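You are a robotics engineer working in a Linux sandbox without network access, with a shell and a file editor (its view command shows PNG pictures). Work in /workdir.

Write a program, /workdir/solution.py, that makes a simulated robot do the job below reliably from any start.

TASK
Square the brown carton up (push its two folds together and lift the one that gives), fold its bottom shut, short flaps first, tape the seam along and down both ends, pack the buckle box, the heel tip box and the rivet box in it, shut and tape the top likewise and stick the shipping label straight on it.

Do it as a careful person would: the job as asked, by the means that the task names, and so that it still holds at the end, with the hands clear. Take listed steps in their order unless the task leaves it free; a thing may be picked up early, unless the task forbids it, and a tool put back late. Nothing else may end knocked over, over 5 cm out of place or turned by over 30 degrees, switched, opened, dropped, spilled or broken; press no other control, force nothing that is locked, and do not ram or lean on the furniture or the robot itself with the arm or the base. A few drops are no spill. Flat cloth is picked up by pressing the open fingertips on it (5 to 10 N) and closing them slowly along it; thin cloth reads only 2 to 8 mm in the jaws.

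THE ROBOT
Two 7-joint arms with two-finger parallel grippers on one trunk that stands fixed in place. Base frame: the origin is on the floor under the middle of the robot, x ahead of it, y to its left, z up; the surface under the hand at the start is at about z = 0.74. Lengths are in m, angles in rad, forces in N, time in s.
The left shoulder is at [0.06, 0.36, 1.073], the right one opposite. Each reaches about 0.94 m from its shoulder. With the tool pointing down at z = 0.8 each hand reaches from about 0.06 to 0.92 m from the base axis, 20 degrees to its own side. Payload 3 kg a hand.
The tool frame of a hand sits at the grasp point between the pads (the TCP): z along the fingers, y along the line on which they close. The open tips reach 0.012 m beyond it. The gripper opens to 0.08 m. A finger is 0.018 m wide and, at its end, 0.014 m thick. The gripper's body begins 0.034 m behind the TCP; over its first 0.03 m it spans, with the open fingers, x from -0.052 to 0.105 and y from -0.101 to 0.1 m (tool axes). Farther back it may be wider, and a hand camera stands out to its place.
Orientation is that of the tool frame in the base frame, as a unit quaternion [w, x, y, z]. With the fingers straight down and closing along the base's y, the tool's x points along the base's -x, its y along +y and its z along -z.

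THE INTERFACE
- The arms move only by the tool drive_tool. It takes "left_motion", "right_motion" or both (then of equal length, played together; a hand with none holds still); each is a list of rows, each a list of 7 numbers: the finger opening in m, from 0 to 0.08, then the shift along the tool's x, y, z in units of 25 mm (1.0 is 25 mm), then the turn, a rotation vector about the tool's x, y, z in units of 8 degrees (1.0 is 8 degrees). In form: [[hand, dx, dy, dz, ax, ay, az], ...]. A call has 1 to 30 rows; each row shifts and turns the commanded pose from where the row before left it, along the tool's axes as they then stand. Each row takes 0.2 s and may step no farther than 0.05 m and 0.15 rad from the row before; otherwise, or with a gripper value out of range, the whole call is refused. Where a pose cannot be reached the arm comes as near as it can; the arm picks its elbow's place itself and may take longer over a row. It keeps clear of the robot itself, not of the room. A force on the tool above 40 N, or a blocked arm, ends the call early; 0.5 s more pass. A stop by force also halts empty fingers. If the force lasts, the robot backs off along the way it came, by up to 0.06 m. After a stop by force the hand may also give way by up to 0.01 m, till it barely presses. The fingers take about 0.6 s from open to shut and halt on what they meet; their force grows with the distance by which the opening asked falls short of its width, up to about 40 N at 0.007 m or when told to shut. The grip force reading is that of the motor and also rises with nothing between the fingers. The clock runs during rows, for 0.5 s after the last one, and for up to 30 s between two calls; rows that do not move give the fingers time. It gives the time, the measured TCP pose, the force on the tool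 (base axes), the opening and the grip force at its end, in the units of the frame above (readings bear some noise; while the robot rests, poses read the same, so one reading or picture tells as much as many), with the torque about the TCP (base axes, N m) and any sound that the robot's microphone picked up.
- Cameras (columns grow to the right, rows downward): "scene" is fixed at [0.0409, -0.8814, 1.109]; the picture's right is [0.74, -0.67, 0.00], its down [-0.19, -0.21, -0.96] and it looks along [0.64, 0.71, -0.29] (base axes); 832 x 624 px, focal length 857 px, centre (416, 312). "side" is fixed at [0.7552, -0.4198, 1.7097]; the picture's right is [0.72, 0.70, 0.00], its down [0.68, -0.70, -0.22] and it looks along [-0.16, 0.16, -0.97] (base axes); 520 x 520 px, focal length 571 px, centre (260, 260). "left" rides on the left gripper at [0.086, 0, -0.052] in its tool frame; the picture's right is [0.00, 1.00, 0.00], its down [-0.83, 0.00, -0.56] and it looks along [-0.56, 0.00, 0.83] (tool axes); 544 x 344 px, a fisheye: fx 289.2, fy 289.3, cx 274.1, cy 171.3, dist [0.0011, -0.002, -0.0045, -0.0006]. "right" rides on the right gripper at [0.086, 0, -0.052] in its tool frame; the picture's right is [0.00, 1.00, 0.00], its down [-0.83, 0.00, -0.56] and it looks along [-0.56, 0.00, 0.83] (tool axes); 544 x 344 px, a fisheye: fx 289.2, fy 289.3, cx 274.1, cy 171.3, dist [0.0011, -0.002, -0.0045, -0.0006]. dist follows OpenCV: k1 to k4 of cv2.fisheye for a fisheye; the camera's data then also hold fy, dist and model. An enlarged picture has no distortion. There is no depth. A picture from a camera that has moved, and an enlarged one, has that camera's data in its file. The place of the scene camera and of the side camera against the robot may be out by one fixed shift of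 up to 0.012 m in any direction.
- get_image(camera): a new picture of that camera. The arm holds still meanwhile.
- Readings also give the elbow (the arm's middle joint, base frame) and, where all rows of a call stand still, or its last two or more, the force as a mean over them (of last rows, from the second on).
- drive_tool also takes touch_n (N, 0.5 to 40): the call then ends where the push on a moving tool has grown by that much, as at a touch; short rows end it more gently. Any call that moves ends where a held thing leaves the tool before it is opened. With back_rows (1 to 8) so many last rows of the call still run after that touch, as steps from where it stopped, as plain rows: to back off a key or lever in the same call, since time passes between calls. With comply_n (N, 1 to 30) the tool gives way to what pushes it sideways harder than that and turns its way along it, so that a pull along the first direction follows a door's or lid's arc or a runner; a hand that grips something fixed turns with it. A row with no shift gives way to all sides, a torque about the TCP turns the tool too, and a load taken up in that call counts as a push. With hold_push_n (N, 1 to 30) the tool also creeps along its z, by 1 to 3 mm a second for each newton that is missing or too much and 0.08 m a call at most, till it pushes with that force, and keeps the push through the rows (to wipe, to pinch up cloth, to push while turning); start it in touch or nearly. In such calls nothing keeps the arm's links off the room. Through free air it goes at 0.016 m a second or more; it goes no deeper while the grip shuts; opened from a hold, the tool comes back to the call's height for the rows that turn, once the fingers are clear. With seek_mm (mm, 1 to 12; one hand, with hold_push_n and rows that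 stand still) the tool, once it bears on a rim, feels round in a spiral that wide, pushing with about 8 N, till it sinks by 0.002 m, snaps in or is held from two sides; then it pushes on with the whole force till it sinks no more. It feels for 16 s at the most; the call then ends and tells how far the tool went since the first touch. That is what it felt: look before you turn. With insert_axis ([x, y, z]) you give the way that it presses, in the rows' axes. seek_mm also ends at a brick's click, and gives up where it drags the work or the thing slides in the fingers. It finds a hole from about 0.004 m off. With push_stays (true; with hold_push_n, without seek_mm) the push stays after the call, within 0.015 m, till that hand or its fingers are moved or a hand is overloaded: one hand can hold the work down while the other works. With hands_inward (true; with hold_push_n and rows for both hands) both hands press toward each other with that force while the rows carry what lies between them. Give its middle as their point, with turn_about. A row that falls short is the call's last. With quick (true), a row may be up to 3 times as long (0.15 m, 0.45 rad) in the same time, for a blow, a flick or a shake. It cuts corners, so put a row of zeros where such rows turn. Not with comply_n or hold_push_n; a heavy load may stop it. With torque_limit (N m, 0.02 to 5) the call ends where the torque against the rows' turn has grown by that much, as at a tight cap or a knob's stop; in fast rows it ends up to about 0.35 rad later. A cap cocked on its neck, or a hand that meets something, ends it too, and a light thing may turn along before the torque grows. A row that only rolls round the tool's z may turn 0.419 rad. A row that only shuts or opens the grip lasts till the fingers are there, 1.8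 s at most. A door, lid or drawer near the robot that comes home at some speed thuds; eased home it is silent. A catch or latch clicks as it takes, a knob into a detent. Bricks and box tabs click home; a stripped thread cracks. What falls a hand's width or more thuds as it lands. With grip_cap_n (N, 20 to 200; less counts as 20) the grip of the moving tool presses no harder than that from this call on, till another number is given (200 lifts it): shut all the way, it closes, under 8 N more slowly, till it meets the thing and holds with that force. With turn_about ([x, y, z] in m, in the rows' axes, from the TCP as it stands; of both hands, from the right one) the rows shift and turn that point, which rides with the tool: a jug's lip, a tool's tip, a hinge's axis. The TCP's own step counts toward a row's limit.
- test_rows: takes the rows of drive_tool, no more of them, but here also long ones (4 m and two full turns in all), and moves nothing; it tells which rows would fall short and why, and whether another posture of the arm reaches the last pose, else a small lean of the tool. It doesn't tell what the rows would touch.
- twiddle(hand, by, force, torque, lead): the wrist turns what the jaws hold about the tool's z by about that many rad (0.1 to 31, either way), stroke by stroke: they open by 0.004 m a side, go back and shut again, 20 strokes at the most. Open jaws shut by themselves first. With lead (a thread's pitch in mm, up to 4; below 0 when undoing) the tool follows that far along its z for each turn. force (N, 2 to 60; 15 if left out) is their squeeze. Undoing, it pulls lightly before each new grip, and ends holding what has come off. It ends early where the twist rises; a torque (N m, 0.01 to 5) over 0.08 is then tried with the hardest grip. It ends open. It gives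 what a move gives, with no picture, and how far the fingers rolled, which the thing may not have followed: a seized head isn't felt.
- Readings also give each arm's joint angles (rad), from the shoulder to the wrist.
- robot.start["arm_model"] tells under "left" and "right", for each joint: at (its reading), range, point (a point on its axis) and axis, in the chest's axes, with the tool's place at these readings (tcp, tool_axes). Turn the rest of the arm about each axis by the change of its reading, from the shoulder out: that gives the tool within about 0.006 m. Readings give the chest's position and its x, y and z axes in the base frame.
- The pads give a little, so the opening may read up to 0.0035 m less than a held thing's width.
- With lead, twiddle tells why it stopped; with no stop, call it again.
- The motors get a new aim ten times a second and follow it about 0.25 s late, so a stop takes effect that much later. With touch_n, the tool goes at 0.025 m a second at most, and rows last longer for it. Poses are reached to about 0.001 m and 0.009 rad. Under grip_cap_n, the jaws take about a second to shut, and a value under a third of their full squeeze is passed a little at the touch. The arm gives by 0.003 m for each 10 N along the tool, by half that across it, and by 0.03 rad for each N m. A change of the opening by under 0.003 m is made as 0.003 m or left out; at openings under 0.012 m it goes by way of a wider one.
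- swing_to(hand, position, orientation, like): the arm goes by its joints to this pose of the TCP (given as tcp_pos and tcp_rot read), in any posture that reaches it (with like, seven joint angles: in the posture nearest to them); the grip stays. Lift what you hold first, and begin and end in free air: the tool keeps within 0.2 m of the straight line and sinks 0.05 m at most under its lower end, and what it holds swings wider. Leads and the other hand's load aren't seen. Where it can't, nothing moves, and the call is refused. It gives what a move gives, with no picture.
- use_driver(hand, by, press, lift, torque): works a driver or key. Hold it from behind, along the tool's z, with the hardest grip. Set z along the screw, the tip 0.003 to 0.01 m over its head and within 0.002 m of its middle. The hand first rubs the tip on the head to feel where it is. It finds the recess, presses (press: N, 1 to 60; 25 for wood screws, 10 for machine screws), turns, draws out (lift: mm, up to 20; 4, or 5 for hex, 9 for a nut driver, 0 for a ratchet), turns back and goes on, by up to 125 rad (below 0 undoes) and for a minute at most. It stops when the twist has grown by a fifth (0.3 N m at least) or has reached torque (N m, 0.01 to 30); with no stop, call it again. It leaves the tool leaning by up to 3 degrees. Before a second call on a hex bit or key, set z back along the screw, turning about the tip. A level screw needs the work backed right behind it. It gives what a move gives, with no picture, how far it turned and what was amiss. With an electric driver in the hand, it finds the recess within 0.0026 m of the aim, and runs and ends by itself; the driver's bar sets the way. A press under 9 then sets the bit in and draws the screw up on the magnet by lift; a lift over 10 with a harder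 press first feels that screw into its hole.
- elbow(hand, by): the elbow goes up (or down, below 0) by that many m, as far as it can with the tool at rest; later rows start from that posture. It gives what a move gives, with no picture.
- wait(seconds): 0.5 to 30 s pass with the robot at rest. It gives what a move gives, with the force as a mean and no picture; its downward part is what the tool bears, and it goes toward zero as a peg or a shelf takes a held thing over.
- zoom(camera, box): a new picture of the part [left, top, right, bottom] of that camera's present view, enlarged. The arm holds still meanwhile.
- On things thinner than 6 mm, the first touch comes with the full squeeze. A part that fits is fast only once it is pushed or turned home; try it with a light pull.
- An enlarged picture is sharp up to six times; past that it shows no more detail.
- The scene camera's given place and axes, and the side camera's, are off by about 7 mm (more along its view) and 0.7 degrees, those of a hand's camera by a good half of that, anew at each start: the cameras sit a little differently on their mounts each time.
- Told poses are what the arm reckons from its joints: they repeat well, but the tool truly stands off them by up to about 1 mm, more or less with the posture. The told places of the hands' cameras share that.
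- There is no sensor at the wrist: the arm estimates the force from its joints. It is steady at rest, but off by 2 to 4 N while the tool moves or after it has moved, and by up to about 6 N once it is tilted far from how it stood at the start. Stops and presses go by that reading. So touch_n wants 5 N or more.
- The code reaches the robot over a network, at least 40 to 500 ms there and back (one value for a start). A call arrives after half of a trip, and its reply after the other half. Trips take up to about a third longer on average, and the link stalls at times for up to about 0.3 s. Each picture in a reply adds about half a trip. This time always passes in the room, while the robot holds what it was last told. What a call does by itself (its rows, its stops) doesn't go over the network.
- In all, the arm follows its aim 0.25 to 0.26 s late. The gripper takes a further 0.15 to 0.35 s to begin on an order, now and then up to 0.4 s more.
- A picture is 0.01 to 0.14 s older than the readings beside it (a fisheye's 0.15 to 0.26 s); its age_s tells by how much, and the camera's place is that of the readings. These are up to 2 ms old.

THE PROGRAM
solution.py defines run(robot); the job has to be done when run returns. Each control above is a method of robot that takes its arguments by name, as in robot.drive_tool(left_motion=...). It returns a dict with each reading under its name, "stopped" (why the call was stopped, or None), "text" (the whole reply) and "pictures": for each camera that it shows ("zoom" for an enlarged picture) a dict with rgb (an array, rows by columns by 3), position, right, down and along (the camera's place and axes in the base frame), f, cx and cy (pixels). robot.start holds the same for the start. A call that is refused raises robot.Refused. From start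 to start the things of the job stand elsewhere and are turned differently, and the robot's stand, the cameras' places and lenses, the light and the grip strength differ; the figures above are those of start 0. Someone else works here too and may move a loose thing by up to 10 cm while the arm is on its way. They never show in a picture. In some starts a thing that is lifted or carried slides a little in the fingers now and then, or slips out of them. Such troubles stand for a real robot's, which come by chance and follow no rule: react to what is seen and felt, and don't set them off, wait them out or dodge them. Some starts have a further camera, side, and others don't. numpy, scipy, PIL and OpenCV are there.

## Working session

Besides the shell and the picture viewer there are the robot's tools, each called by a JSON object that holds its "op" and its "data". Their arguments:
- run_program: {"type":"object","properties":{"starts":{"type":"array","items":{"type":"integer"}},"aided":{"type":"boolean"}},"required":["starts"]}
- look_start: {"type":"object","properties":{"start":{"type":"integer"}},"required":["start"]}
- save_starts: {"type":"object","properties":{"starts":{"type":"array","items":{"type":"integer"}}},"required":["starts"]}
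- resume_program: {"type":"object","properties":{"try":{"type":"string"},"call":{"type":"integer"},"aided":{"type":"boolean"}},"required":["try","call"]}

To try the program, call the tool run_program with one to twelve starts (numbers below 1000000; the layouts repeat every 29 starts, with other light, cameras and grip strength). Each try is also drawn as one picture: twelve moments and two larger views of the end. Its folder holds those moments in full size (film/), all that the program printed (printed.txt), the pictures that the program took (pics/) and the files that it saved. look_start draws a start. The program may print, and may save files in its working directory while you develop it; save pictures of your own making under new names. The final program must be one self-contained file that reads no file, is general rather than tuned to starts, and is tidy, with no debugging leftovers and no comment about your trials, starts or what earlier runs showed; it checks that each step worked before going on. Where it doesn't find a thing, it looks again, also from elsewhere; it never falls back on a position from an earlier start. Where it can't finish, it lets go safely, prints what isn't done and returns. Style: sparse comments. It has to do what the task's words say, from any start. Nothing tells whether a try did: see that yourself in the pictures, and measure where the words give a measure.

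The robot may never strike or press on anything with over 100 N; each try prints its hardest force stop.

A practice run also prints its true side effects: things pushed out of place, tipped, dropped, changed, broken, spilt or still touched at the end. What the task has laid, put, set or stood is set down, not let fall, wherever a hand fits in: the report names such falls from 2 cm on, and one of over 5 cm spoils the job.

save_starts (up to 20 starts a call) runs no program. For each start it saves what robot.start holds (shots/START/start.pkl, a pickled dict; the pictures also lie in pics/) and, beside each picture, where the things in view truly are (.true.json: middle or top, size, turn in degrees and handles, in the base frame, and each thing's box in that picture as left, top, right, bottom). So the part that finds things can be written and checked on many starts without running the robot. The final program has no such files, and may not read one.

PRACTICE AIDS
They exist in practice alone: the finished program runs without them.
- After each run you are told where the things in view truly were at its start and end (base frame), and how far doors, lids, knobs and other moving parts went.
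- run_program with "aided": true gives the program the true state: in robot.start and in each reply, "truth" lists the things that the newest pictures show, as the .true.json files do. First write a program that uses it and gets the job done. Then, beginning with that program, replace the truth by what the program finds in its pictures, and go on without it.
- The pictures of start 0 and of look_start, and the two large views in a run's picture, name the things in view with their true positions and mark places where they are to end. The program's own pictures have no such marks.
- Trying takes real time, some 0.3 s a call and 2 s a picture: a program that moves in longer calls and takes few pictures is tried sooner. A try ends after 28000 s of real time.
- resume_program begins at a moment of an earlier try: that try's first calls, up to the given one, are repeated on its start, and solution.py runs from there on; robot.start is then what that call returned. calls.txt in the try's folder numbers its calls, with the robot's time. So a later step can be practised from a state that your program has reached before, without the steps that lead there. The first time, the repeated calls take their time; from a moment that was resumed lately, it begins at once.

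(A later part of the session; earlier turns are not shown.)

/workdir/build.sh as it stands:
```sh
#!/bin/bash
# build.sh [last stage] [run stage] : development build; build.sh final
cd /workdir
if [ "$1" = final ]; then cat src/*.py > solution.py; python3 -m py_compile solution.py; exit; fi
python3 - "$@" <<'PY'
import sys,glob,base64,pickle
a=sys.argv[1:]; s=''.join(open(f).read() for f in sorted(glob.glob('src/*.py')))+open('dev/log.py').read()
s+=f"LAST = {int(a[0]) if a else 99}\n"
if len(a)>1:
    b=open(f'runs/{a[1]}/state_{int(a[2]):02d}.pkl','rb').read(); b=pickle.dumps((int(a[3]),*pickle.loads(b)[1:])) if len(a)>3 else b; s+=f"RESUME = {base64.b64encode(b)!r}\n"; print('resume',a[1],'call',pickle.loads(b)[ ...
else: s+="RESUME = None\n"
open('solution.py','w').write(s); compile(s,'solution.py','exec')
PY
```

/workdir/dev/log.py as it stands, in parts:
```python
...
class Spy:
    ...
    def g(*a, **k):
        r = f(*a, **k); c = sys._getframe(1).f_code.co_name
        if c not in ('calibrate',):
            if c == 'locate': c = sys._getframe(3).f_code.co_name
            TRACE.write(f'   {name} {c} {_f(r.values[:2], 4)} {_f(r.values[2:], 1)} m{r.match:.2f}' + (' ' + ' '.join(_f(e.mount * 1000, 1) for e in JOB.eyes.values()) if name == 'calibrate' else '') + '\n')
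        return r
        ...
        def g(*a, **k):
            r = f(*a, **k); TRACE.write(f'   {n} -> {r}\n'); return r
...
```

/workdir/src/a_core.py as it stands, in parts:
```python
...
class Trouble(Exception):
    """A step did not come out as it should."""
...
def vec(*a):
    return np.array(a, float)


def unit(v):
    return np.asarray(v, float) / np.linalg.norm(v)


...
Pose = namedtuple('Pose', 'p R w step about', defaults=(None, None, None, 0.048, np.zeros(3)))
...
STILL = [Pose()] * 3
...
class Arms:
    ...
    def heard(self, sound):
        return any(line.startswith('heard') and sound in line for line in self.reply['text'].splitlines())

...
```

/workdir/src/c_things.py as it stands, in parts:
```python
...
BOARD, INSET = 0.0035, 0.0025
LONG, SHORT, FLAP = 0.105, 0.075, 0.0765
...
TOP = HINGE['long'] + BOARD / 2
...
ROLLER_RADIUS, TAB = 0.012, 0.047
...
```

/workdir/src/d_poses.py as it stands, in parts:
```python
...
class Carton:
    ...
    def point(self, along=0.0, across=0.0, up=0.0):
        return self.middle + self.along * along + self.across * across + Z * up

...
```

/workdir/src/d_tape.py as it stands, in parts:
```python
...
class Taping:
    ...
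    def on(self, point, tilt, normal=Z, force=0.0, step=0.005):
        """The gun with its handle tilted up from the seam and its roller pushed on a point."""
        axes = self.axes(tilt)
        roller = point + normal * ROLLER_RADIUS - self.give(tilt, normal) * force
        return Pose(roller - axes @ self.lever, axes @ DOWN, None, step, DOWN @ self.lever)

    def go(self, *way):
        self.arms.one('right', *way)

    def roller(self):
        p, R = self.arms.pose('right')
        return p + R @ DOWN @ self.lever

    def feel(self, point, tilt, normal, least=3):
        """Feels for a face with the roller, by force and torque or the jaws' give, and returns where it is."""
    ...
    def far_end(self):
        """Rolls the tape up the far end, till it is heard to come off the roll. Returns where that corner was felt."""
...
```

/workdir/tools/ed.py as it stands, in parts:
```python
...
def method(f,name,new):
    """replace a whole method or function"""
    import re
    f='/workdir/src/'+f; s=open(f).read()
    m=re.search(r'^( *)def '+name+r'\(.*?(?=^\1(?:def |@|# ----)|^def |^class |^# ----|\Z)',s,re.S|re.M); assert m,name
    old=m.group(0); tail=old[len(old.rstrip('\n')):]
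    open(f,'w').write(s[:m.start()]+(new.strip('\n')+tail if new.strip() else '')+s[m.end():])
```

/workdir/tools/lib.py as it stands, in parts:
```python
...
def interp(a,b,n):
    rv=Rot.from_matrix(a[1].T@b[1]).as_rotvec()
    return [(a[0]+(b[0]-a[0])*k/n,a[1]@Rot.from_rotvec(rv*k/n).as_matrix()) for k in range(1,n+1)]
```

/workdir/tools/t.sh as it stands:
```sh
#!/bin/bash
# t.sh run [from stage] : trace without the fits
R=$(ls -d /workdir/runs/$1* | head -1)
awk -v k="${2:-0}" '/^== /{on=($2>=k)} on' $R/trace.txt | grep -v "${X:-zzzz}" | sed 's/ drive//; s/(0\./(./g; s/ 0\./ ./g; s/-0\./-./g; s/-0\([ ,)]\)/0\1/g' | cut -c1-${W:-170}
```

```bash
cd /workdir; W=190 tools/t.sh 077_start35 4 | head -120
```

```text
== 4 tape_shut after call 101
102 220s find_carton:1459 L(.533 -.033 1.118) F(-1 -1 -1) w79.7 R(.534 -.297 1.118) F(-1 -1 0) w79.9 C(.600 -.240 .864) y14 t90 w89 B:87,87,47,38 T:0,,1,1
   fit fit_carton (.5817 -.1656) (14.3 89.0 47.3 85.0 38.6 80.5) m0.95
105 223s hold_shut:1556 L(.524 -.180 1.029) F(1 0 -1) w79.7 R(.470 -.496 1.081) F(0 -1 0) w79.9 C(.600 -.240 .864) y14 t90 w89 B:87,87,47,38 T:0,,1,1
106 227s hold_shut:1557 L(.524 -.181 .927) F(-1 -1 9) w33.2 C(.602 -.246 .864) y15 t90 w90 B:90,90,90,90 T:0,,1,0
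107 227s bear:233 L(.524 -.181 .926) F(-1 -1 12) w33.2 C(.602 -.246 .864) y15 t90 w90 B:90,90,90,90 T:0,,1,0
108 230s find:1014 L(.525 -.181 .926) F(-2 -1 11) w33.2 R(.548 -.658 1.002) F(-2 0 0) w79.9 C(.602 -.246 .864) y15 t90 w90 B:90,90,90,90 T:0,,1,0
   fit find (.6199 -.6799) (-14.8) m0.81
110 232s pick:1026 L(.525 -.181 .926) F(-2 -1 11) w33.2 R(.570 -.686 .900) F(0 2 1) w79.9 C(.602 -.246 .864) y15 t90 w90 B:90,90,90,90 T:0,,,0
   fit pick (.6202 -.6797) (-14.8) m0.90
112 234s pick:1031 L(.525 -.181 .926) F(-2 0 12) w33.2 R(.570 -.685 .800) F(-1 0 1) w59.9 C(.602 -.246 .864) y15 t90 w90 B:90,90,90,90 T:0,,,0
113 235s pick:1032 L(.525 -.181 .926) F(-1 0 11) w33.2 R(.571 -.684 .770) F(0 -1 0) w59.9 C(.602 -.246 .864) y15 t90 w90 B:90,90,90,90 T:0,,,0
114 237s pick:1032 L(.525 -.181 .926) F(-1 0 11) w33.2 R(.571 -.685 .770) F(-1 0 0) w21.9 C(.602 -.246 .864) y15 t90 w90 B:90,90,90,90 T:0,,,0
115 238s pick:1032 L(.525 -.181 .926) F(-1 -1 11) w33.2 R(.571 -.685 .770) F(0 -1 0) w21.9 C(.602 -.246 .864) y15 t90 w90 B:90,90,90,90 T:0,,,0
116 239s pick:1035 L(.525 -.181 .926) F(-1 -1 11) w33.2 R(.571 -.685 .800) F(-1 -1 -3) w21.9 C(.602 -.246 .864) y15 t90 w90 B:90,90,90,90 T:0,,,0
117 240s bear:233 L(.525 -.182 .926) F(-2 0 16) w33.2 C(.602 -.246 .864) y15 t90 w90 B:90,90,90,90 T:0,,,0
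118 247s straighten:842 L(.525 -.182 .926) F(-3 0 17) w33.2 R(.758 -.345 1.097) F(-2 0 -4) w21.9 T0.12 G21 C(.602 -.247 .864) y15 t90 w90 B:90,90,90,90 T:0,,,-0
119 251s straighten:842 L(.525 -.182 .926) F(-3 1 17) w33.2 R(.733 -.248 1.056) F(0 2 -5) w21.9 T0.35 G21 C(.602 -.246 .864) y15 t90 w90 B:90,90,90,90 T:0,,,0
120 254s far_end:850 L(.525 -.182 .926) F(-3 1 16) w33.2 R(.744 -.124 1.054) F(1 2 -4) w21.9 T0.15 G21 C(.602 -.246 .864) y15 t90 w90 B:90,90,90,90 T:0,,,0
121 255s feel:827 L(.525 -.182 .926) F(-3 0 17) w33.2 R(.742 -.125 1.053) F(1 1 -5) w21.9 T0.20 G21 C(.602 -.246 .864) y15 t90 w90 B:90,90,90,90 T:0,,,0
122 257s feel:831 L(.525 -.182 .926) F(-3 0 16) w33.2 R(.739 -.126 1.053) F(0 -1 -4) w21.9 T0.16 G21 C(.602 -.246 .864) y15 t90 w90 B:90,90,90,90 T:0,,,0
123 258s feel:831 L(.525 -.182 .926) F(-3 0 16) w33.2 R(.737 -.126 1.053) F(0 0 -2) w21.9 T0.09 G21 C(.602 -.246 .864) y15 t90 w90 B:90,90,90,90 T:0,,,0
124 260s feel:831 L(.525 -.182 .926) F(-3 0 16) w33.2 R(.736 -.127 1.053) F(2 0 -3) w21.9 T-.01 G21 C(.602 -.246 .864) y15 t90 w90 B:90,90,90,90 T:0,,,-0
125 261s feel:831 L(.525 -.182 .926) F(-3 0 17) w33.2 R(.735 -.127 1.053) F(4 1 -3) w21.9 T-.31 G21 C(.602 -.246 .864) y15 t90 w90 B:90,90,90,90 T:0,,,-0
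126 263s feel:831 L(.525 -.182 .926) F(-3 0 17) w33.2 R(.733 -.127 1.053) F(2 3 -4) w22.1 T-.39 G21 C(.602 -.246 .864) y15 t90 w90 B:90,90,90,90 T:0,,,-0
127 264s feel:831 L(.525 -.182 .926) F(-3 0 17) w33.2 R(.731 -.128 1.053) F(3 2 -3) w22.1 T-.39 G21 C(.602 -.246 .864) y15 t90 w90 B:90,90,90,90 T:0,,,-0
128 269s far_end:856 L(.525 -.182 .926) F(-3 0 17) w33.2 R(.733 -.128 1.111) F(-1 0 -5) w21.9 T0.20 G21 C(.602 -.246 .864) y15 t90 w90 B:90,90,90,90 T:0,,,-0
129 272s far_end:860 L(.525 -.182 .926) F(-3 0 16) w33.2 R(.741 -.125 1.053) F(0 0 -2) w21.9 T0.13 G21 C(.602 -.246 .864) y15 t90 w90 B:90,90,90,90 T:0,,,-0
130 278s far_end:856 L(.525 -.182 .926) F(-3 0 16) w33.2 R(.733 -.128 1.112) F(-1 0 -4) w21.9 T0.20 G21 C(.602 -.246 .864) y15 t90 w90 B:90,90,90,90 T:0,,,-0
131 282s far_end:860 L(.525 -.182 .926) F(-3 0 17) w33.5 R(.740 -.126 1.053) F(0 0 -3) w21.9 T0.20 G21 C(.602 -.246 .864) y15 t90 w90 B:90,90,90,90 T:0,,,-0
132 288s far_end:856 L(.525 -.182 .926) F(-3 0 17) w33.5 R(.732 -.128 1.112) F(2 -1 -4) w22.1 T-.01 G21 C(.602 -.246 .864) y15 t90 w90 B:90,90,90,90 T:0,,,-0
133 292s far_end:860 L(.525 -.182 .926) F(-3 0 17) w33.5 R(.740 -.126 1.053) F(1 0 -2) w21.9 T0.12 G21 C(.602 -.246 .864) y15 t90 w90 B:90,90,90,90 T:0,,,-0
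PRINT Trying again: the tape did not take on the far end
134 294s let_go:1161 L(.525 -.182 .926) F(-3 0 17) w33.5 R(.739 -.126 1.153) F(-1 0 -4) w21.9 T0.19 G21 C(.602 -.246 .864) y15 t90 w90 B:90,90,90,90 T:0,,,-0
135 296s release:1174 L(.526 -.183 .932) F(0 -2 3) w53.2 R(.740 -.126 1.153) F(-1 0 -5) w21.9 T0.20 G21 C(.602 -.245 .864) y15 t90 w90 B:89,89,83,83 T:0,,,1
136 297s release:1176 L(.524 -.180 .947) F(1 -3 0) w54.3 R(.740 -.126 1.153) F(-2 0 -5) w21.9 T0.20 G21 C(.601 -.243 .864) y15 t90 w90 B:88,88,69,66 T:0,,,3
137 298s rise:950 L(.524 -.180 1.050) F(0 -1 -2) w53.7 C(.601 -.243 .864) y15 t90 w90 B:87,87,52,52 T:0,,,2
138 300s let_go:1163 L(.469 .165 1.081) F(0 -4 0) w53.7 R(.740 -.126 1.153) F(-1 -2 -4) w21.9 T0.27 G21 C(.601 -.243 .864) y15 t90 w90 B:87,87,52,52 T:,0,,
139 307s put_gun:1048 R(.570 -.686 .790) F(0 -1 -2) w21.9 T0.19 G21 C(.601 -.243 .864) y15 t90 w90 B:87,87,52,52 T:,,,2
140 309s put_gun:1049 R(.570 -.686 .777) F(0 0 -1) w21.9 T0.16 G21 C(.601 -.243 .864) y15 t90 w90 B:87,87,52,52 T:,,,2 STOP row 5 (right hand): the force on the tool changed by as much as wa
141 310s put_gun:1050 R(.570 -.686 .776) F(-1 -1 0) w59.9 T-.03 G0 C(.601 -.243 .864) y15 t90 w90 B:87,87,52,52 T:,,,2
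142 311s rise:950 R(.571 -.686 .979) F(-1 -1 -1) w59.9 C(.601 -.243 .864) y15 t90 w90 B:87,87,52,52 T:,,,2
143 313s release:1174 L(.469 .164 1.081) F(0 -2 -1) w73.7 R(.571 -.686 .980) F(-1 -2 0) w79.9 C(.601 -.243 .864) y15 t90 w90 B:87,87,52,52 T:,,,2
144 314s release:1176 L(.469 .164 1.111) F(0 -1 -1) w73.7 R(.571 -.686 1.010) F(-1 0 -1) w79.9 C(.601 -.243 .864) y15 t90 w90 B:87,87,52,52 T:,,,2
145 315s rise:950 R(.572 -.686 1.049) F(-2 -1 0) w79.9 C(.601 -.243 .864) y15 t90 w90 B:87,87,52,52 T:,,,2
146 316s rise:950 R(.572 -.686 1.080) F(0 0 1) w79.9 C(.601 -.243 .864) y15 t90 w90 B:87,87,52,52 T:,,,2
147 317s find_handle:1057 L(.470 .385 1.080) F(1 -2 -1) w73.7 C(.601 -.243 .864) y15 t90 B:,,, T:,,,
148 320s find_handle:1062 R(.570 -.540 1.088) F(0 -1 1) w79.9 C(.601 -.243 .864) y15 t90 w90 B:87,87,52, T:,,0,
150 322s find_handle:1062 R(.594 -.664 1.119) F(0 -1 0) w79.9 C(.601 -.243 .864) y15 t90 B:,,, T:,,,
152 324s find_handle:1062 R(.456 -.680 1.080) F(0 0 0) w79.9 C(.601 -.243 .864) y15 t90 B:,,, T:,,,
154 326s find_handle:1062 R(.552 -.739 1.109) F(0 -1 0) w79.9 C(.601 -.243 .864) y15 t90 B:,,, T:,,,
   fit return_gun (.6295 -.6826) (-14.5) m0.90
156 332s find_carton:1459 L(.534 -.034 1.117) F(0 0 0) w79.7 R(.534 -.297 1.118) F(-1 -2 0) w79.9 C(.601 -.243 .864) y15 t90 w90 B:87,87,52,52 T:0,,0,2
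   fit fit_carton (.5825 -.1680) (14.5 89.6 52.9 87.2 52.6 85.6) m0.93
159 335s hold_shut:1556 L(.524 -.182 1.028) F(0 -1 -2) w79.7 R(.470 -.498 1.080) F(1 0 1) w79.9 C(.601 -.243 .864) y15 t90 w90 B:87,87,52,52 T:0,,0,2
160 339s hold_shut:1557 L(.525 -.183 .926) F(0 -2 10) w32.7 C(.601 -.244 .864) y15 t90 w90 B:90,90,90,90 T:0,,0,1
161 340s bear:233 L(.525 -.183 .926) F(0 -2 12) w32.7 C(.601 -.244 .864) y15 t90 w90 B:90,90,90,90 T:0,,1,1
162 342s find:1014 L(.525 -.184 .926) F(1 -2 11) w32.7 R(.558 -.663 1.001) F(0 0 0) w79.9 C(.601 -.244 .864) y15 t90 w90 B:90,90,90,90 T:0,,1,1
   fit find (.6287 -.6823) (-14.8) m0.83
164 344s pick:1026 L(.525 -.184 .926) F(1 -2 11) w32.7 R(.579 -.687 .899) F(0 -1 0) w79.9 C(.601 -.244 .864) y15 t90 w90 B:90,90,90,90 T:0,,,1
   fit pick (.6287 -.6821) (-15.0) m0.89
166 346s pick:1031 L(.525 -.184 .926) F(1 -2 12) w32.7 R(.580 -.686 .799) F(-1 -1 -1) w59.9 C(.601 -.244 .864) y15 t90 w90 B:90,90,90,90 T:0,,,1
167 347s pick:1032 L(.525 -.184 .926) F(2 -2 11) w32.7 R(.579 -.686 .768) F(0 0 1) w59.9 C(.601 -.244 .864) y15 t90 w90 B:90,90,90,90 T:0,,,1
168 349s pick:1032 L(.525 -.184 .926) F(2 -2 11) w32.7 R(.579 -.686 .769) F(1 0 1) w21.9 C(.601 -.244 .864) y15 t90 w90 B:90,90,90,90 T:0,,,1
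169 350s pick:1032 L(.525 -.184 .926) F(2 -3 11) w32.7 R(.579 -.686 .769) F(1 0 1) w21.9 C(.601 -.244 .864) y15 t90 w90 B:90,90,90,90 T:0,,,1
170 352s pick:1035 L(.525 -.184 .926) F(2 -3 11) w32.7 R(.580 -.686 .799) F(-1 -1 -4) w21.9 C(.601 -.244 .864) y15 t90 w90 B:90,90,90,90 T:0,,,1
171 352s bear:233 L(.525 -.184 .926) F(0 -2 16) w32.7 C(.601 -.244 .864) y15 t90 w90 B:90,90,90,90 T:0,,1,1
172 359s straighten:842 L(.525 -.184 .926) F(0 -2 16) w32.7 R(.759 -.346 1.096) F(-2 -1 -6) w21.9 T0.24 G21 C(.601 -.244 .864) y15 t90 w90 B:90,90,90,90 T:0,,1,1
173 363s straighten:842 L(.525 -.184 .926) F(0 -2 16) w32.7 R(.734 -.250 1.056) F(0 2 -6) w21.9 T0.27 G21 C(.601 -.244 .864) y15 t90 w90 B:90,90,90,90 T:0,,1,1
174 366s far_end:850 L(.525 -.184 .926) F(1 -2 17) w32.7 R(.744 -.126 1.054) F(1 -1 -3) w21.9 T0.11 G21 C(.601 -.244 .864) y15 t90 w90 B:90,90,90,90 T:0,,1,1
175 368s feel:827 L(.525 -.184 .926) F(1 -2 17) w32.7 R(.743 -.127 1.053) F(0 0 -4) w21.9 T0.16 G21 C(.601 -.244 .864) y15 t90 w90 B:90,90,90,90 T:0,,1,1
176 369s feel:831 L(.525 -.184 .926) F(1 -2 16) w32.7 R(.740 -.128 1.053) F(1 0 -6) w21.9 T0.21 G21 C(.601 -.244 .864) y15 t90 w90 B:90,90,90,90 T:0,,1,1
177 370s feel:831 L(.525 -.184 .926) F(1 -2 17) w32.7 R(.738 -.128 1.054) F(-1 1 -7) w21.9 T0.29 G21 C(.601 -.244 .864) y15 t90 w90 B:90,90,90,90 T:0,,1,1
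178 372s feel:831 L(.525 -.184 .926) F(1 -2 17) w32.7 R(.737 -.128 1.053) F(-1 -1 -5) w21.9 T0.20 G21 C(.601 -.244 .864) y15 t90 w90 B:90,90,90,90 T:0,,1,1
179 373s feel:831 L(.525 -.184 .926) F(1 -2 17) w32.7 R(.736 -.128 1.053) F(1 -2 -6) w21.9 T-.06 G21 C(.601 -.244 .864) y15 t90 w90 B:90,90,90,90 T:0,,1,1
180 375s feel:831 L(.525 -.184 .926) F(1 -2 17) w32.7 R(.734 -.129 1.053) F(2 0 -4) w21.9 T-.33 G21 C(.601 -.244 .864) y15 t90 w90 B:90,90,90,90 T:0,,1,1
181 376s feel:831 L(.525 -.184 .926) F(0 -2 17) w32.7 R(.734 -.129 1.053) F(2 1 -4) w21.9 T-.33 G21 C(.601 -.244 .864) y15 t90 w90 B:90,90,90,90 T:0,,1,1
182 378s feel:831 L(.525 -.184 .926) F(0 -2 17) w32.9 R(.732 -.130 1.053) F(3 0 -4) w22.1 T-.39 G21 C(.601 -.244 .864) y15 t90 w90 B:90,90,90,90 T:0,,1,1
183 379s feel:831 L(.525 -.184 .926) F(0 -2 17) w32.9 R(.730 -.130 1.053) F(3 2 -3) w22.1 T-.38 G21 C(.601 -.244 .864) y15 t90 w90 B:90,90,90,90 T:0,,1,1
184 381s feel:831 L(.525 -.184 .926) F(0 -2 17) w32.9 R(.729 -.130 1.054) F(3 2 -3) w22.4 T-.35 G22 C(.601 -.244 .864) y15 t90 w90 B:90,90,90,90 T:0,,1,1
185 385s far_end:856 L(.525 -.184 .926) F(1 -2 17) w32.9 R(.730 -.130 1.111) F(-1 0 -3) w21.9 T0.11 G21 C(.601 -.244 .864) y15 t90 w90 B:90,90,90,90 T:0,,1,1
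186 389s far_end:860 L(.525 -.184 .926) F(1 -2 17) w32.9 R(.738 -.128 1.053) F(0 0 -3) w21.9 T0.08 G21 C(.601 -.244 .864) y15 t90 w90 B:90,90,90,90 T:0,,1,1
187 395s far_end:856 L(.525 -.184 .926) F(1 -2 16) w32.9 R(.730 -.131 1.112) F(1 1 -3) w22.1 T-.04 G21 C(.601 -.244 .864) y15 t90 w90 B:90,90,90,90 T:0,,1,1
188 398s far_end:860 L(.525 -.184 .926) F(1 -2 16) w32.9 R(.738 -.129 1.053) F(1 1 -3) w21.9 T0.11 G21 C(.601 -.244 .864) y15 t90 w90 B:90,90,90,90 T:0,,1,1
189 404s far_end:856 L(.525 -.184 .926) F(1 -2 17) w32.9 R(.730 -.131 1.112) F(1 0 -4) w22.4 T-.08 G21 C(.601 -.244 .864) y15 t90 w90 B:90,90,90,90 T:0,,1,1
190 408s far_end:860 L(.525 -.184 .926) F(1 -2 16) w32.9 R(.737 -.128 1.053) F(2 2 -4) w21.9 T-.03 G21 C(.601 -.244 .864) y15 t90 w90 B:90,90,90,90 T:0,,1,1
PRINT Trying again: the tape did not take on the far end
191 410s let_go:1161 L(.525 -.184 .926) F(0 -2 17) w32.9 R(.737 -.129 1.153) F(0 0 -4) w21.9 T0.20 G20 C(.601 -.244 .864) y15 t90 w90 B:90,90,90,90 T:0,,1,1
192 412s release:1174 L(.526 -.185 .933) F(0 -3 4) w52.4 C(.601 -.243 .864) y14 t90 w90 B:89,89,83,84 T:0,,1,
193 413s release:1176 L(.525 -.183 .947) F(1 -2 0) w53.2 C(.600 -.241 .864) y14 t90 w90 B:88,88,68,69 T:0,,0,
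194 414s rise:950 L(.524 -.183 1.050) F(1 -3 -2) w52.9 C(.600 -.242 .864) y14 t90 w90 B:87,87,52,52 T:0,,0,
195 416s let_go:1163 L(.470 .163 1.080) F(0 -3 -2) w52.9 R(.738 -.129 1.152) F(-2 0 -5) w21.9 T0.23 G21 C(.600 -.242 .864) y14 t90 w90 B:87,87,52,52 T:,0,,
196 423s put_gun:1048 R(.571 -.685 .789) F(-1 -1 -1) w21.9 T0.04 G22 C(.600 -.242 .864) y14 t90 w90 B:87,87,52,52 T:,,,2
197 425s put_gun:1049 R(.571 -.685 .776) F(1 -2 -4) w21.9 T0.10 G20 C(.600 -.242 .864) y14 t90 w90 B:87,87,52,52 T:,,,2 STOP row 5 (right hand): the force on the tool changed by as much as w
198 426s put_gun:1050 R(.570 -.684 .775) F(0 -1 -1) w59.9 T0.03 G0 C(.600 -.242 .864) y14 t90 w90 B:87,87,52,52 T:,,,2
199 428s rise:950 R(.571 -.685 .980) F(0 0 -1) w59.9 C(.600 -.242 .864) y14 t90 w90 B:87,87,52,52 T:,,,2
200 429s release:1174 L(.470 .162 1.080) F(1 -1 -2) w72.9 R(.571 -.685 .980) F(0 0 0) w79.9 C(.600 -.242 .864) y14 t90 w90 B:87,87,52,52 T:,,,2
201 430s release:1176 L(.470 .162 1.110) F(1 -2 -1) w72.9 R(.570 -.684 1.010) F(0 -1 1) w79.9 C(.600 -.242 .864) y14 t90 w90 B:87,87,52,52 T:,,,2
202 431s rise:950 R(.571 -.685 1.050) F(0 -1 -1) w79.9 C(.600 -.242 .864) y14 t90 w90 B:87,87,52,52 T:,,,2
203 432s rise:950 R(.571 -.685 1.079) F(-1 -1 -2) w79.9 C(.600 -.242 .864) y14 t90 w90 B:87,87,52,52 T:,,,2
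204 434s find_handle:1057 L(.470 .383 1.080) F(1 -3 -1) w72.9 C(.600 -.242 .864) y14 t90 B:,,, T:,,,
205 436s find_handle:1062 R(.568 -.540 1.088) F(0 -2 -1) w79.9 C(.600 -.242 .864) y14 t90 w90 B:87,87,52, T:,,0,
207 438s find_handle:1062 R(.593 -.664 1.119) F(0 -1 0) w79.9 C(.600 -.242 .864) y14 t90 B:,,, T:,,,
209 440s find_handle:1062 R(.454 -.680 1.080) F(-1 -2 0) w79.9 C(.600 -.242 .864) y14 t90 B:,,, T:,,,
211 443s find_handle:1062 R(.550 -.739 1.109) F(0 0 0) w79.9 C(.600 -.242 .864) y14 t90 B:,,, T:,,,
   fit return_gun (.6315 -.6827) (-14.9) m0.90
213 448s find_carton:1459 L(.534 -.037 1.118) F(1 -1 -1) w79.9 R(.532 -.300 1.117) F(-1 0 1) w79.9 C(.600 -.242 .864) y14 t90 w90 B:87,87,52,52 T:0,,0,2
   fit fit_carton (.5816 -.1665) (14.4 89.6 52.6 86.6 52.8 84.1) m0.91
216 451s hold_shut:1556 L(.523 -.181 1.028) F(0 -2 0) w79.9 R(.469 -.497 1.081) F(1 0 1) w79.9 C(.600 -.242 .864) y14 t90 w90 B:87,87,52,52 T:0,,0,2
217 455s hold_shut:1557 L(.523 -.182 .926) F(1 -1 11) w33.2 C(.600 -.242 .864) y14 t90 w90 B:90,90,90,90 T:0,,0,2
218 457s find:1014 L(.523 -.182 .926) F(0 -2 10) w33.5 R(.559 -.663 1.000) F(-1 -1 0) w79.9 C(.600 -.242 .864) y14 t90 w90 B:90,90,90,90 T:0,,0,2
   fit find (.6311 -.6817) (-14.8) m0.82
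220 459s pick:1026 L(.523 -.182 .926) F(0 -3 9) w33.5 R(.580 -.686 .899) F(0 0 1) w79.9 C(.600 -.242 .864) y14 t90 w90 B:90,90,90,90 T:0,,0,2
   fit pick (.6312 -.6816) (-14.9) m0.90
222 461s pick:1031 L(.523 -.182 .926) F(-1 -2 11) w33.5 R(.580 -.686 .799) F(0 -2 1) w59.9 C(.600 -.242 .864) y14 t90 w90 B:90,90,90,90 T:0,,0,2
223 463s pick:1032 L(.523 -.182 .926) F(0 -3 10) w33.5 R(.580 -.686 .769) F(0 0 1) w59.9 C(.600 -.242 .864) y14 t90 w90 B:90,90,90,90 T:0,,0,2
224 464s pick:1032 L(.523 -.182 .926) F(0 -3 10) w33.5 R(.580 -.686 .769) F(0 0 0) w21.9 C(.600 -.242 .864) y14 t90 w90 B:90,90,90,90 T:0,,0,2
225 465s pick:1032 L(.523 -.182 .926) F(0 -2 10) w33.5 R(.580 -.685 .769) F(0 1 1) w21.9 C(.600 -.242 .864) y14 t90 w90 B:90,90,90,90 T:0,,0,2
226 466s pick:1035 L(.523 -.182 .926) F(0 -3 10) w33.5 R(.581 -.685 .797) F(0 0 -5) w21.9 C(.600 -.242 .864) y14 t90 w90 B:90,90,90,90 T:0,,0,2
227 467s bear:233 L(.523 -.183 .926) F(-1 -2 15) w33.5 C(.600 -.243 .864) y14 t90 w90 B:90,90,90,90 T:0,,1,1
```

```bash
cd /workdir; ls runs/077_start35/pics | head -80 | tr '\n' ' '; grep -h -o ' G[0-9]*' runs/07[57]_*/trace.txt | head -0; for r in runs/075_* runs/077_*; do echo -n "$(basename $r) "; grep 'straighten' $r/trace.txt | grep -o ' G[0-9]*' | head -1 | tr '\n' ' '; echo -n " far_end calls: "; grep -c 'far_end' $r/trace.txt; done
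```

```text
000_left.json 000_left.png 000_right.json 000_right.png 000_scene.json 000_scene.png 000_side.json 000_side.png 002_left.json 002_left.png 003_right.json 003_right.png 005_left.json 005_left.png 006_right.json 006_right.png 009_left.json 009_left.png 010_right.json 010_right.png 018_left.json 018_left.png 019_right.json 019_right.png 022_left.json 022_left.png 023_right.json 023_right.png 026_left.json 026_left.png 027_right.json 027_right.png 029_left.json 029_left.png 030_right.json 030_right.png 049_left.json 049_left.png 050_right.json 050_right.png 052_left.json 052_left.png 053_right.json 053_right.png 060_left.json 060_left.png 061_right.json 061_right.png 076_left.json 076_left.png 077_right.json 077_right.png 079_left.json 079_left.png 080_right.json 080_right.png 090_left.json 090_left.png 091_right.json 091_right.png 101_left.json 101_left.png 102_right.json 102_right.png 124_left.json 124_left.png 125_right.json 125_right.png 129_left.json 129_left.png 130_right.json 130_right.png 135_right.json 135_right.png 138_right.json 138_right.png 181_right.json 181_right.png 183_right.json 183_right.png 075_start17  G34  far_end calls: 4
075_start18  G44  far_end calls: 4
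075_start19  G23  far_end calls: 4
075_start20  far_end calls: 0
075_start22  G26  far_end calls: 4
075_start23  G26  far_end calls: 4
075_start25  G25  far_end calls: 4
075_start26  G33  far_end calls: 4
075_start27  G30  far_end calls: 4
075_start28  G36  far_end calls: 4
077_start30  G42  far_end calls: 4
077_start31  G26  far_end calls: 4
077_start33  G31  far_end calls: 4
077_start35  G21  far_end calls: 78
077_start37  G36  far_end calls: 4
077_start41  G42  far_end calls: 4
077_start44  G43  far_end calls: 4
077_start47  G34  far_end calls: 4
077_start49  G41  far_end calls: 4
077_start50  G28  far_end calls: 2
077_start52  G33  far_end calls: 4
077_start53  G43  far_end calls: 4
```

```bash
cd /workdir; python3 -c "
from PIL import Image
a=Image.open('runs/077_start35/pics/135_right.png'); b=Image.open('runs/077_start35/pics/138_right.png')
m=Image.new('RGB',(1088,688)); m.paste(a.resize((1088,688),Image.LANCZOS),(0,0)); m.save('v/g.png')"; cat runs/077_start35/pics/135_right.json | head -c 600
```

```text
{"position": [0.4707, -0.637, 1.0627], "right": [0.2498, 0.9683, -0.0003], "down": [0.8534, -0.22, 0.4725], "along": [0.4575, -0.1184, -0.8813], "f": 289.2, "cx": 274.1, "cy": 171.3, "fy": 289.3, "dist": [0.0011, -0.002, -0.0045, -0.0006], "model": "fisheye", "age_s": 0.162}
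```

View /workdir/v/g.png

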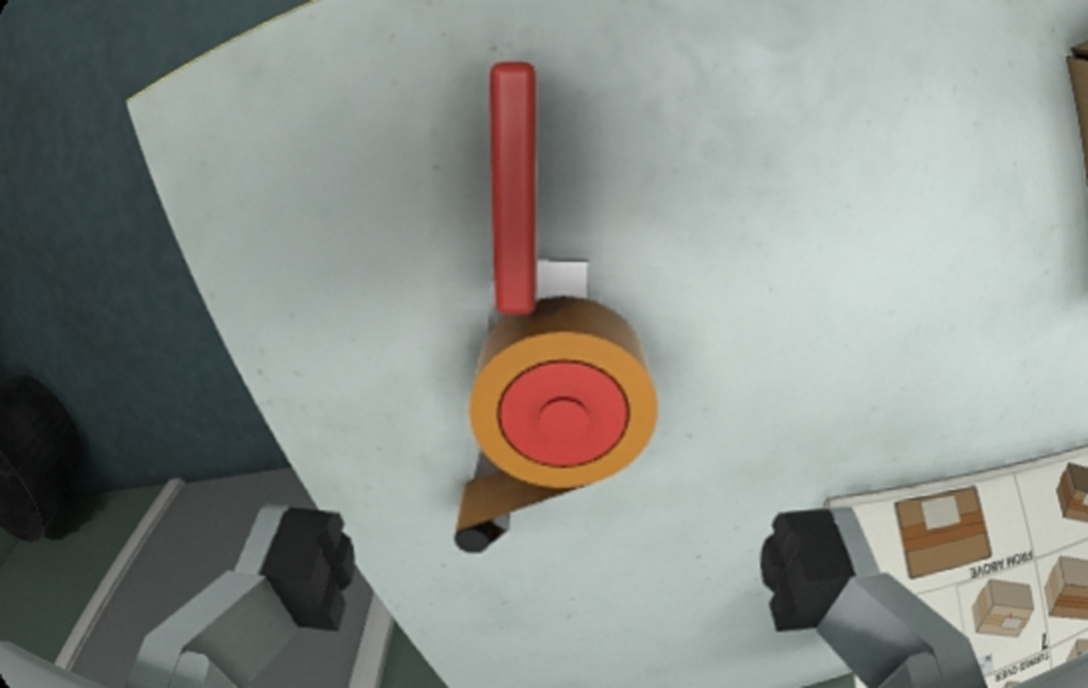

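```bash
cd /workdir; cat tools/ed.py; python3 - <<'E'
exec(open('tools/ed.py').read())
method('src/d_tape.py','far_end','''    def far_end(self):
        """Rolls the tape up the far end, till it is heard to come off the roll. Returns where that corner was felt.

        Weak jaws lean the handle over the carton, so that the gun's own weight helps to press."""
        along = self.along
        weak_jaws = self.arms.reply['right_grasp_force'] < 30
        tilt = np.interp(self.arms.reply['right_grasp_force'], (24, 30), (76, 92))
        far = self.box.point(LONG + BOARD, 0, TOP)
        clear = far + along * 0.008 - Z * TAB
        self.go(self.on(far + along * 0.012 - self.across * 0.113 - Z * 0.02, 92, along, step=0.02),
                self.on(clear + along * 0.008, 92, along, step=0.02), self.on(clear, tilt, along, step=0.004), *STILL)
        sag = clear + along * ROLLER_RADIUS - self.roller()
        far = self.feel(far + sag - Z * TAB, tilt, along) + Z * TAB
        for force in vec(5.8, 8, 10) + 3 * weak_jaws:
            self.go(self.on(far - Z * TAB, tilt, along, force, 0.002), Pose(), self.on(far, tilt, along, force),
                    self.on(far + Z * 0.003, tilt, unit(along + Z)))
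            if self.arms.heard('rip'):
                return far
            self.go(self.on(far + along * 0.004, tilt, along), self.on(far + along * 0.004 - Z * TAB, tilt, along))
        raise Trouble('the tape did not take on the far end')
''')
E
./build.sh 4 077_start35 4
```

```text
def sub(f,a,b):
    f='/workdir/src/'+f if not f.startswith('/') else f
    s=open(f).read(); assert s.count(a)==1,(f,s.count(a),a); open(f,'w').write(s.replace(a,b))
def method(f,name,new):
    """replace a whole method or function"""
    import re
    f='/workdir/src/'+f; s=open(f).read()
    m=re.search(r'^( *)def '+name+r'\(.*?(?=^\1(?:def |@|# ----)|^def |^class |^# ----|\Z)',s,re.S|re.M); assert m,name
    old=m.group(0); tail=old[len(old.rstrip('\n')):]
    open(f,'w').write(s[:m.start()]+(new.strip('\n')+tail if new.strip() else '')+s[m.end():])
resume 077_start35 call 101Traceback (most recent call last):
  File "<stdin>", line 2, in <module>
  File "<string>", line 7, in method
FileNotFoundError: [Errno 2] No such file or directory: '/workdir/src/src/d_tape.py'
```

```bash
cd /workdir; python3 - <<'E'
exec(open('tools/ed.py').read())
method('d_tape.py','far_end','''    def far_end(self):
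        """Rolls the tape up the far end, till it is heard to come off the roll. Returns where that corner was felt.

        Weak jaws lean the handle over the carton, so that the gun's own weight helps to press."""
        along, grip = self.along, self.arms.reply['right_grasp_force']
        tilt = np.interp(grip, (24, 30), (76, 92))
        far = self.box.point(LONG + BOARD, 0, TOP)
        clear = far + along * 0.008 - Z * TAB
        self.go(self.on(far + along * 0.012 - self.across * 0.113 - Z * 0.02, 92, along, step=0.02),
                self.on(clear + along * 0.008, 92, along, step=0.02), self.on(clear, tilt, along, step=0.004), *STILL)
        sag = clear + along * ROLLER_RADIUS - self.roller()
        far = self.feel(far + sag - Z * TAB, tilt, along) + Z * TAB
        for force in vec(5.8, 8, 10) + 3 * (grip < 30):
            self.go(self.on(far - Z * TAB, tilt, along, force, 0.002), Pose(), self.on(far, tilt, along, force),
                    self.on(far + Z * 0.003, tilt, unit(along + Z)))
            if self.arms.heard('rip'):
                return far
            self.go(self.on(far + along * 0.004, tilt, along), self.on(far + along * 0.004 - Z * TAB, tilt, along))
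        raise Trouble('the tape did not take on the far end')
''')
E
./build.sh 4 077_start35 4
```

```text
resume 077_start35 call 101
```

{"op": "resume_program", "data": {"try": "077_start35", "call": 101, "aided": true}}

```text
start 35: the program ran to its end; ended at 344 s after 60 calls; force stops 0; side effects: none; picture: runs/078_start35/film.png
truly, at the start (base frame, m): brown carton middle [0.592, -0.237, 0.742], turned -73.0 degrees; buckle box middle [0.473, 0.104, 0.766], turned 123.0 degrees; brown carton inside top [0.552, -0.249, 0.818], turned -73.0 degrees; heel tip box middle [0.546, 0.152, 0.767], turned 123.0 degrees; rivet box middle [0.617, 0.198, 0.764], turned 123.0 degrees; shipping label middle [0.743, 0.024, 0.815], turned -97.0 degrees; brown carton back bottom flap middle [0.555, -0.405, 0.751], turned to 0.0 degrees (shut 90.0, open 0.0); brown carton front bottom flap middle [0.51, -0.263, 0.742], turned to 0.0 degrees (shut 90.0, open 0.0); brown carton left bottom flap middle [0.504, -0.233, 0.748], turned to 0.0 degrees (shut 90.0, open 0.0); brown carton right bottom flap middle [0.567, -0.433, 0.744], turned to -0.0 degrees (shut 90.0, open 0.0); brown carton back wall middle [0.637, -0.38, 0.751], turned to 178.0 degrees (shut 90.0, open 0.0); brown carton left wall middle [0.583, -0.208, 0.748], turned to 2.0 degrees (shut 90.0, open 0.0); brown carton right wall middle [0.646, -0.408, 0.744], turned to 2.0 degrees (shut 90.0, open 0.0); order board middle [0.549, 0.142, 0.744], turned 33.0 degrees; brown carton back top flap middle [0.719, -0.354, 0.751], turned to 0.0 degrees (shut 90.0, open 0.0); brown carton left top flap middle [0.661, -0.183, 0.748], turned to 0.0 degrees (shut 90.0, open 0.0)
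truly, at the end (base frame, m): brown carton middle [0.604, -0.245, 0.864], turned 15.0 degrees; buckle box middle [0.473, 0.104, 0.766], turned 123.0 degrees; brown carton inside top [0.584, -0.171, 0.906], turned 15.0 degrees; heel tip box middle [0.546, 0.152, 0.767], turned 123.0 degrees; rivet box middle [0.617, 0.198, 0.764], turned 123.0 degrees; shipping label middle [0.743, 0.024, 0.815], turned -97.0 degrees; brown carton right bottom flap middle [0.65, -0.153, 0.908], turned to 90.0 degrees (shut 90.0, open 0.0); brown carton left bottom flap middle [0.518, -0.189, 0.908], turned to 90.0 degrees (shut 90.0, open 0.0); brown carton front bottom flap middle [0.594, -0.208, 0.912], turned to 90.1 degrees (shut 90.0, open 0.0); brown carton back bottom flap middle [0.575, -0.133, 0.912], turned to 90.3 degrees (shut 90.0, open 0.0); brown carton left wall middle [0.481, -0.199, 0.864], turned to 89.5 degrees (shut 90.0, open 0.0); brown carton right wall middle [0.687, -0.143, 0.864], turned to 89.5 degrees (shut 90.0, open 0.0); brown carton back wall middle [0.565, -0.097, 0.864], turned to 90.5 degrees (shut 90.0, open 0.0); brown carton left top flap middle [0.481, -0.199, 0.782], turned to 0.0 degrees (shut 90.0, open 0.0); carton leaflet middle [0.964, -0.309, 0.873], turned -100.0 degrees; brown carton right top flap middle [0.687, -0.143, 0.782], turned to 0.0 degrees (shut 90.0, open 0.0)
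truly, parts that move: brown carton back bottom flap turns from 90 (shut) to 0 (open) degrees: 0 at the start, -2 to 90.3 on the way, 90.3 at the end; brown carton front bottom flap turns from 90 (shut) to 0 (open) degrees: 0 at the start, -0.3 to 90.2 on the way, 90.1 at the end; brown carton left bottom flap turns from 90 (shut) to 0 (open) degrees: 0 at the start, 0 to 112.2 on the way, 90 at the end; brown carton right bottom flap turns from 90 (shut) to 0 (open) degrees: -0 at the start, -0 to 111.6 on the way, 90 at the end; brown carton back wall turns from 90 (shut) to 0 (open) degrees: 178 at the start, 45.9 to 178 on the way, 90.5 at the end; brown carton left wall turns from 90 (shut) to 0 (open) degrees: 2 at the start, 2 to 134.1 on the way, 89.5 at the end; brown carton right wall turns from 90 (shut) to 0 (open) degrees: 2 at the start, 2 to 134.1 on the way, 89.5 at the end; brown carton back top flap turns from 90 (shut) to 0 (open) degrees: 0 at the start, -0.2 to 1.3 on the way, 0.7 at the end
```

```bash
cd /workdir; W=150 tools/t.sh 078_start35 4 | sed 's/L([^)]*) F([^)]*) w[0-9.]* R/R/' | sed -n 18,75p
```

```text
119 250s straighten:842 R(.733 -.248 1.056) F(-1 1 -4) w21.9 T0.21 G21 C(.603 -.246 .864) y15 t90 w90 B:90,90,90,9
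120 256s far_end:853 R(.692 -.138 1.058) F(2 2 -4) w21.9 T0.28 G21 C(.603 -.246 .864) y15 t90 w90 B:90,90,90,90 T:
121 258s feel:827 R(.691 -.138 1.057) F(1 0 -4) w21.9 T0.25 G21 C(.603 -.246 .864) y15 t90 w90 B:90,90,90,90 T:0,,
122 259s feel:831 R(.687 -.138 1.057) F(1 1 -4) w21.9 T0.27 G21 C(.603 -.246 .864) y15 t90 w90 B:90,90,90,90 T:0,,
123 261s feel:831 R(.686 -.139 1.057) F(1 1 -6) w21.9 T0.27 G21 C(.603 -.246 .864) y15 t90 w90 B:90,90,90,90 T:0,,
124 262s feel:831 R(.684 -.139 1.057) F(2 1 -4) w21.9 T0.04 G21 C(.603 -.246 .864) y15 t90 w90 B:90,90,90,90 T:0,,
125 263s feel:831 R(.683 -.140 1.057) F(3 2 -5) w21.9 T-.35 G21 C(.603 -.246 .864) y15 t90 w90 B:90,90,90,90 T:0,,
126 268s far_end:858 R(.684 -.139 1.116) F(0 2 -5) w21.9 T0.29 G21 C(.603 -.246 .864) y15 t90 w90 B:90,90,90,90 T:
127 270s onto_seam:868 R(.691 -.138 1.128) F(-1 -1 -6) w21.9 T0.21 G21 C(.603 -.246 .864) y15 t90 w90 B:90,90,90,9
128 271s feel:827 R(.691 -.138 1.126) F(0 0 -3) w21.9 T0.17 G21 C(.603 -.246 .864) y15 t90 w90 B:90,90,90,90 T:0,,
129 273s feel:831 R(.691 -.137 1.122) F(-1 1 -2) w21.9 T0.15 G21 C(.603 -.246 .864) y15 t90 w90 B:90,90,90,90 T:0,
130 274s feel:831 R(.691 -.137 1.120) F(-1 0 -3) w21.9 T0.23 G21 C(.603 -.246 .864) y15 t90 w90 B:90,90,90,90 T:0,
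131 276s feel:831 R(.691 -.137 1.120) F(0 0 3) w21.9 T0.23 G20 C(.603 -.246 .864) y15 t90 w90 B:90,90,90,90 T:0,,,
132 277s onto_seam:870 R(.693 -.137 1.108) F(1 1 5) w21.9 T0.59 G21 C(.603 -.246 .864) y15 t90 w90 B:90,90,90,90 T
133 280s run:898 L(.475 .015 .997) F(1 -1 -1) w34.3 C(.603 -.245 .864) y15 t90 w90 B:90,90,90,90 T:,,,1
134 286s run:899 R(.553 -.173 1.119) F(2 0 5) w21.9 T-.09 G21 C(.603 -.245 .864) y15 t90 w90 B:90,90,90,90 T:,,,1 SOUND heard: rip, rip, rip
135 293s run:899 R(.412 -.209 1.088) F(0 2 2) w22.1 T-.26 G21 C(.603 -.245 .864) y15 t90 w90 B:90,90,90,90 T:,,,1 SOUND heard: rip, rip, rip
136 295s run:899 R(.379 -.219 1.073) F(-1 0 3) w22.1 T-.42 G21 C(.603 -.245 .864) y15 t90 w90 B:90,90,90,90 T:,,,1 SOUND heard: rip
137 298s run:901 L(.580 -.119 .929) F(0 -2 9) w0.0 C(.603 -.245 .864) y15 t90 w90 B:90,90,90,90 T:,0,,1
138 298s bear:233 L(.580 -.119 .928) F(-1 -2 14) w0.0 C(.603 -.246 .864) y15 t90 w90 B:90,90,90,90 T:,0,,0
139 299s bear:233 L(.581 -.120 .928) F(-1 -1 20) w0.0 C(.603 -.247 .864) y15 t90 w90 B:90,90,90,90 T:,0,,-0
140 305s near_end:878 R(.281 -.243 .967) F(0 2 -5) w22.1 T0.43 G21 C(.603 -.247 .864) y15 t90 w90 B:90,90,90,90 T:,
141 306s feel:827 R(.283 -.242 .967) F(-1 0 -3) w22.1 T0.38 G21 C(.603 -.247 .864) y15 t90 w90 B:90,90,90,90 T:,0,
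142 308s feel:831 R(.286 -.241 .967) F(-1 -1 -4) w22.1 T0.33 G21 C(.603 -.247 .864) y15 t90 w90 B:90,90,90,90 T:,0,
143 309s feel:831 R(.287 -.241 .967) F(-3 0 -3) w22.1 T0.49 G21 C(.603 -.247 .864) y15 t90 w90 B:90,90,90,90 T:,0,,
144 311s feel:831 R(.288 -.241 .967) F(-6 0 -4) w22.1 T0.64 G21 C(.604 -.247 .864) y15 t90 w90 B:90,90,90,90 T:,0,,
145 314s near_end:882 R(.291 -.241 .934) F(-6 -2 -2) w23.0 T0.67 G21 C(.604 -.247 .864) y15 t90 w90 B:90,90,90,90 T
146 316s cut:886 R(.361 -.223 1.027) F(0 2 -4) w23.0 T0.29 G21 C(.604 -.247 .864) y15 t90 w90 B:90,90,90,90 T:,0,,
147 320s cut:888 R(.401 -.212 1.050) F(-4 -2 -2) w23.2 T0.64 G21 C(.604 -.247 .864) y15 t90 w90 B:90,90,90,90 T:,0,
148 323s run:906 R(.412 -.365 1.062) F(-1 0 -3) w23.2 T0.32 G21 C(.604 -.247 .864) y15 t90 w90 B:90,90,90,90 T:,0,,
149 325s run:908 L(.550 -.002 1.027) F(0 -3 -1) w0.0 C(.604 -.245 .864) y15 t90 w90 B:90,90,90,90 T:,0,,1
150 327s run:909 R(.539 -.435 1.130) F(0 0 -5) w22.7 T0.36 G21 C(.604 -.245 .864) y15 t90 w90 B:90,90,90,90 T:,0,,1
151 331s put_gun:1050 R(.572 -.686 .790) F(0 -1 -2) w21.9 T-.01 G21 C(.604 -.245 .864) y15 t90 w90 B:90,90,90,90 T:,0,,1
152 333s put_gun:1051 R(.572 -.686 .775) F(-2 -2 -2) w21.9 T-.07 G21 C(.604 -.245 .864) y15 t90 w90 B:90,90,90,90 T:,0,,1 STOP row 5 (right hand): the
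153 334s put_gun:1052 R(.572 -.686 .775) F(-2 -2 0) w59.9 T-.30 G0 C(.604 -.245 .864) y15 t90 w90 B:90,90,90,90 T:,0,,1
154 336s rise:952 R(.572 -.686 .980) F(0 0 -2) w59.9 C(.604 -.245 .864) y15 t90 w90 B:90,90,90,90 T:,0,,1
155 337s rise:952 R(.573 -.686 1.044) F(-1 0 0) w59.9 C(.604 -.245 .864) y15 t90 w90 B:90,90,90,90 T:,0,,1
156 340s find_carton:1461 R(.534 -.297 1.118) F(0 0 -1) w79.9 C(.604 -.245 .864) y15 t90 w90 B:90,90,90,90 T:0,,1
   fit fit_carton (.5846 -.1704) (15.2 89.2 83.4 82.1 84.3 82.5) m0.91
159 344s is_taped:1574 R(.765 -.242 1.133) F(-1 -1 -2) w79.9 C(.604 -.245 .864) y15 t90 w90 B:90,90,90,90 T:0,0,,
   SHORT left h: row 8 (row 8: the arm would meet the other arm; short by .009 m and .017 rad)[[0.194, -.073, .749, 2.021, .03, 1.037, .159]]
   is_taped -> True
== 5 turn_over after call 161
== end after call 161
```

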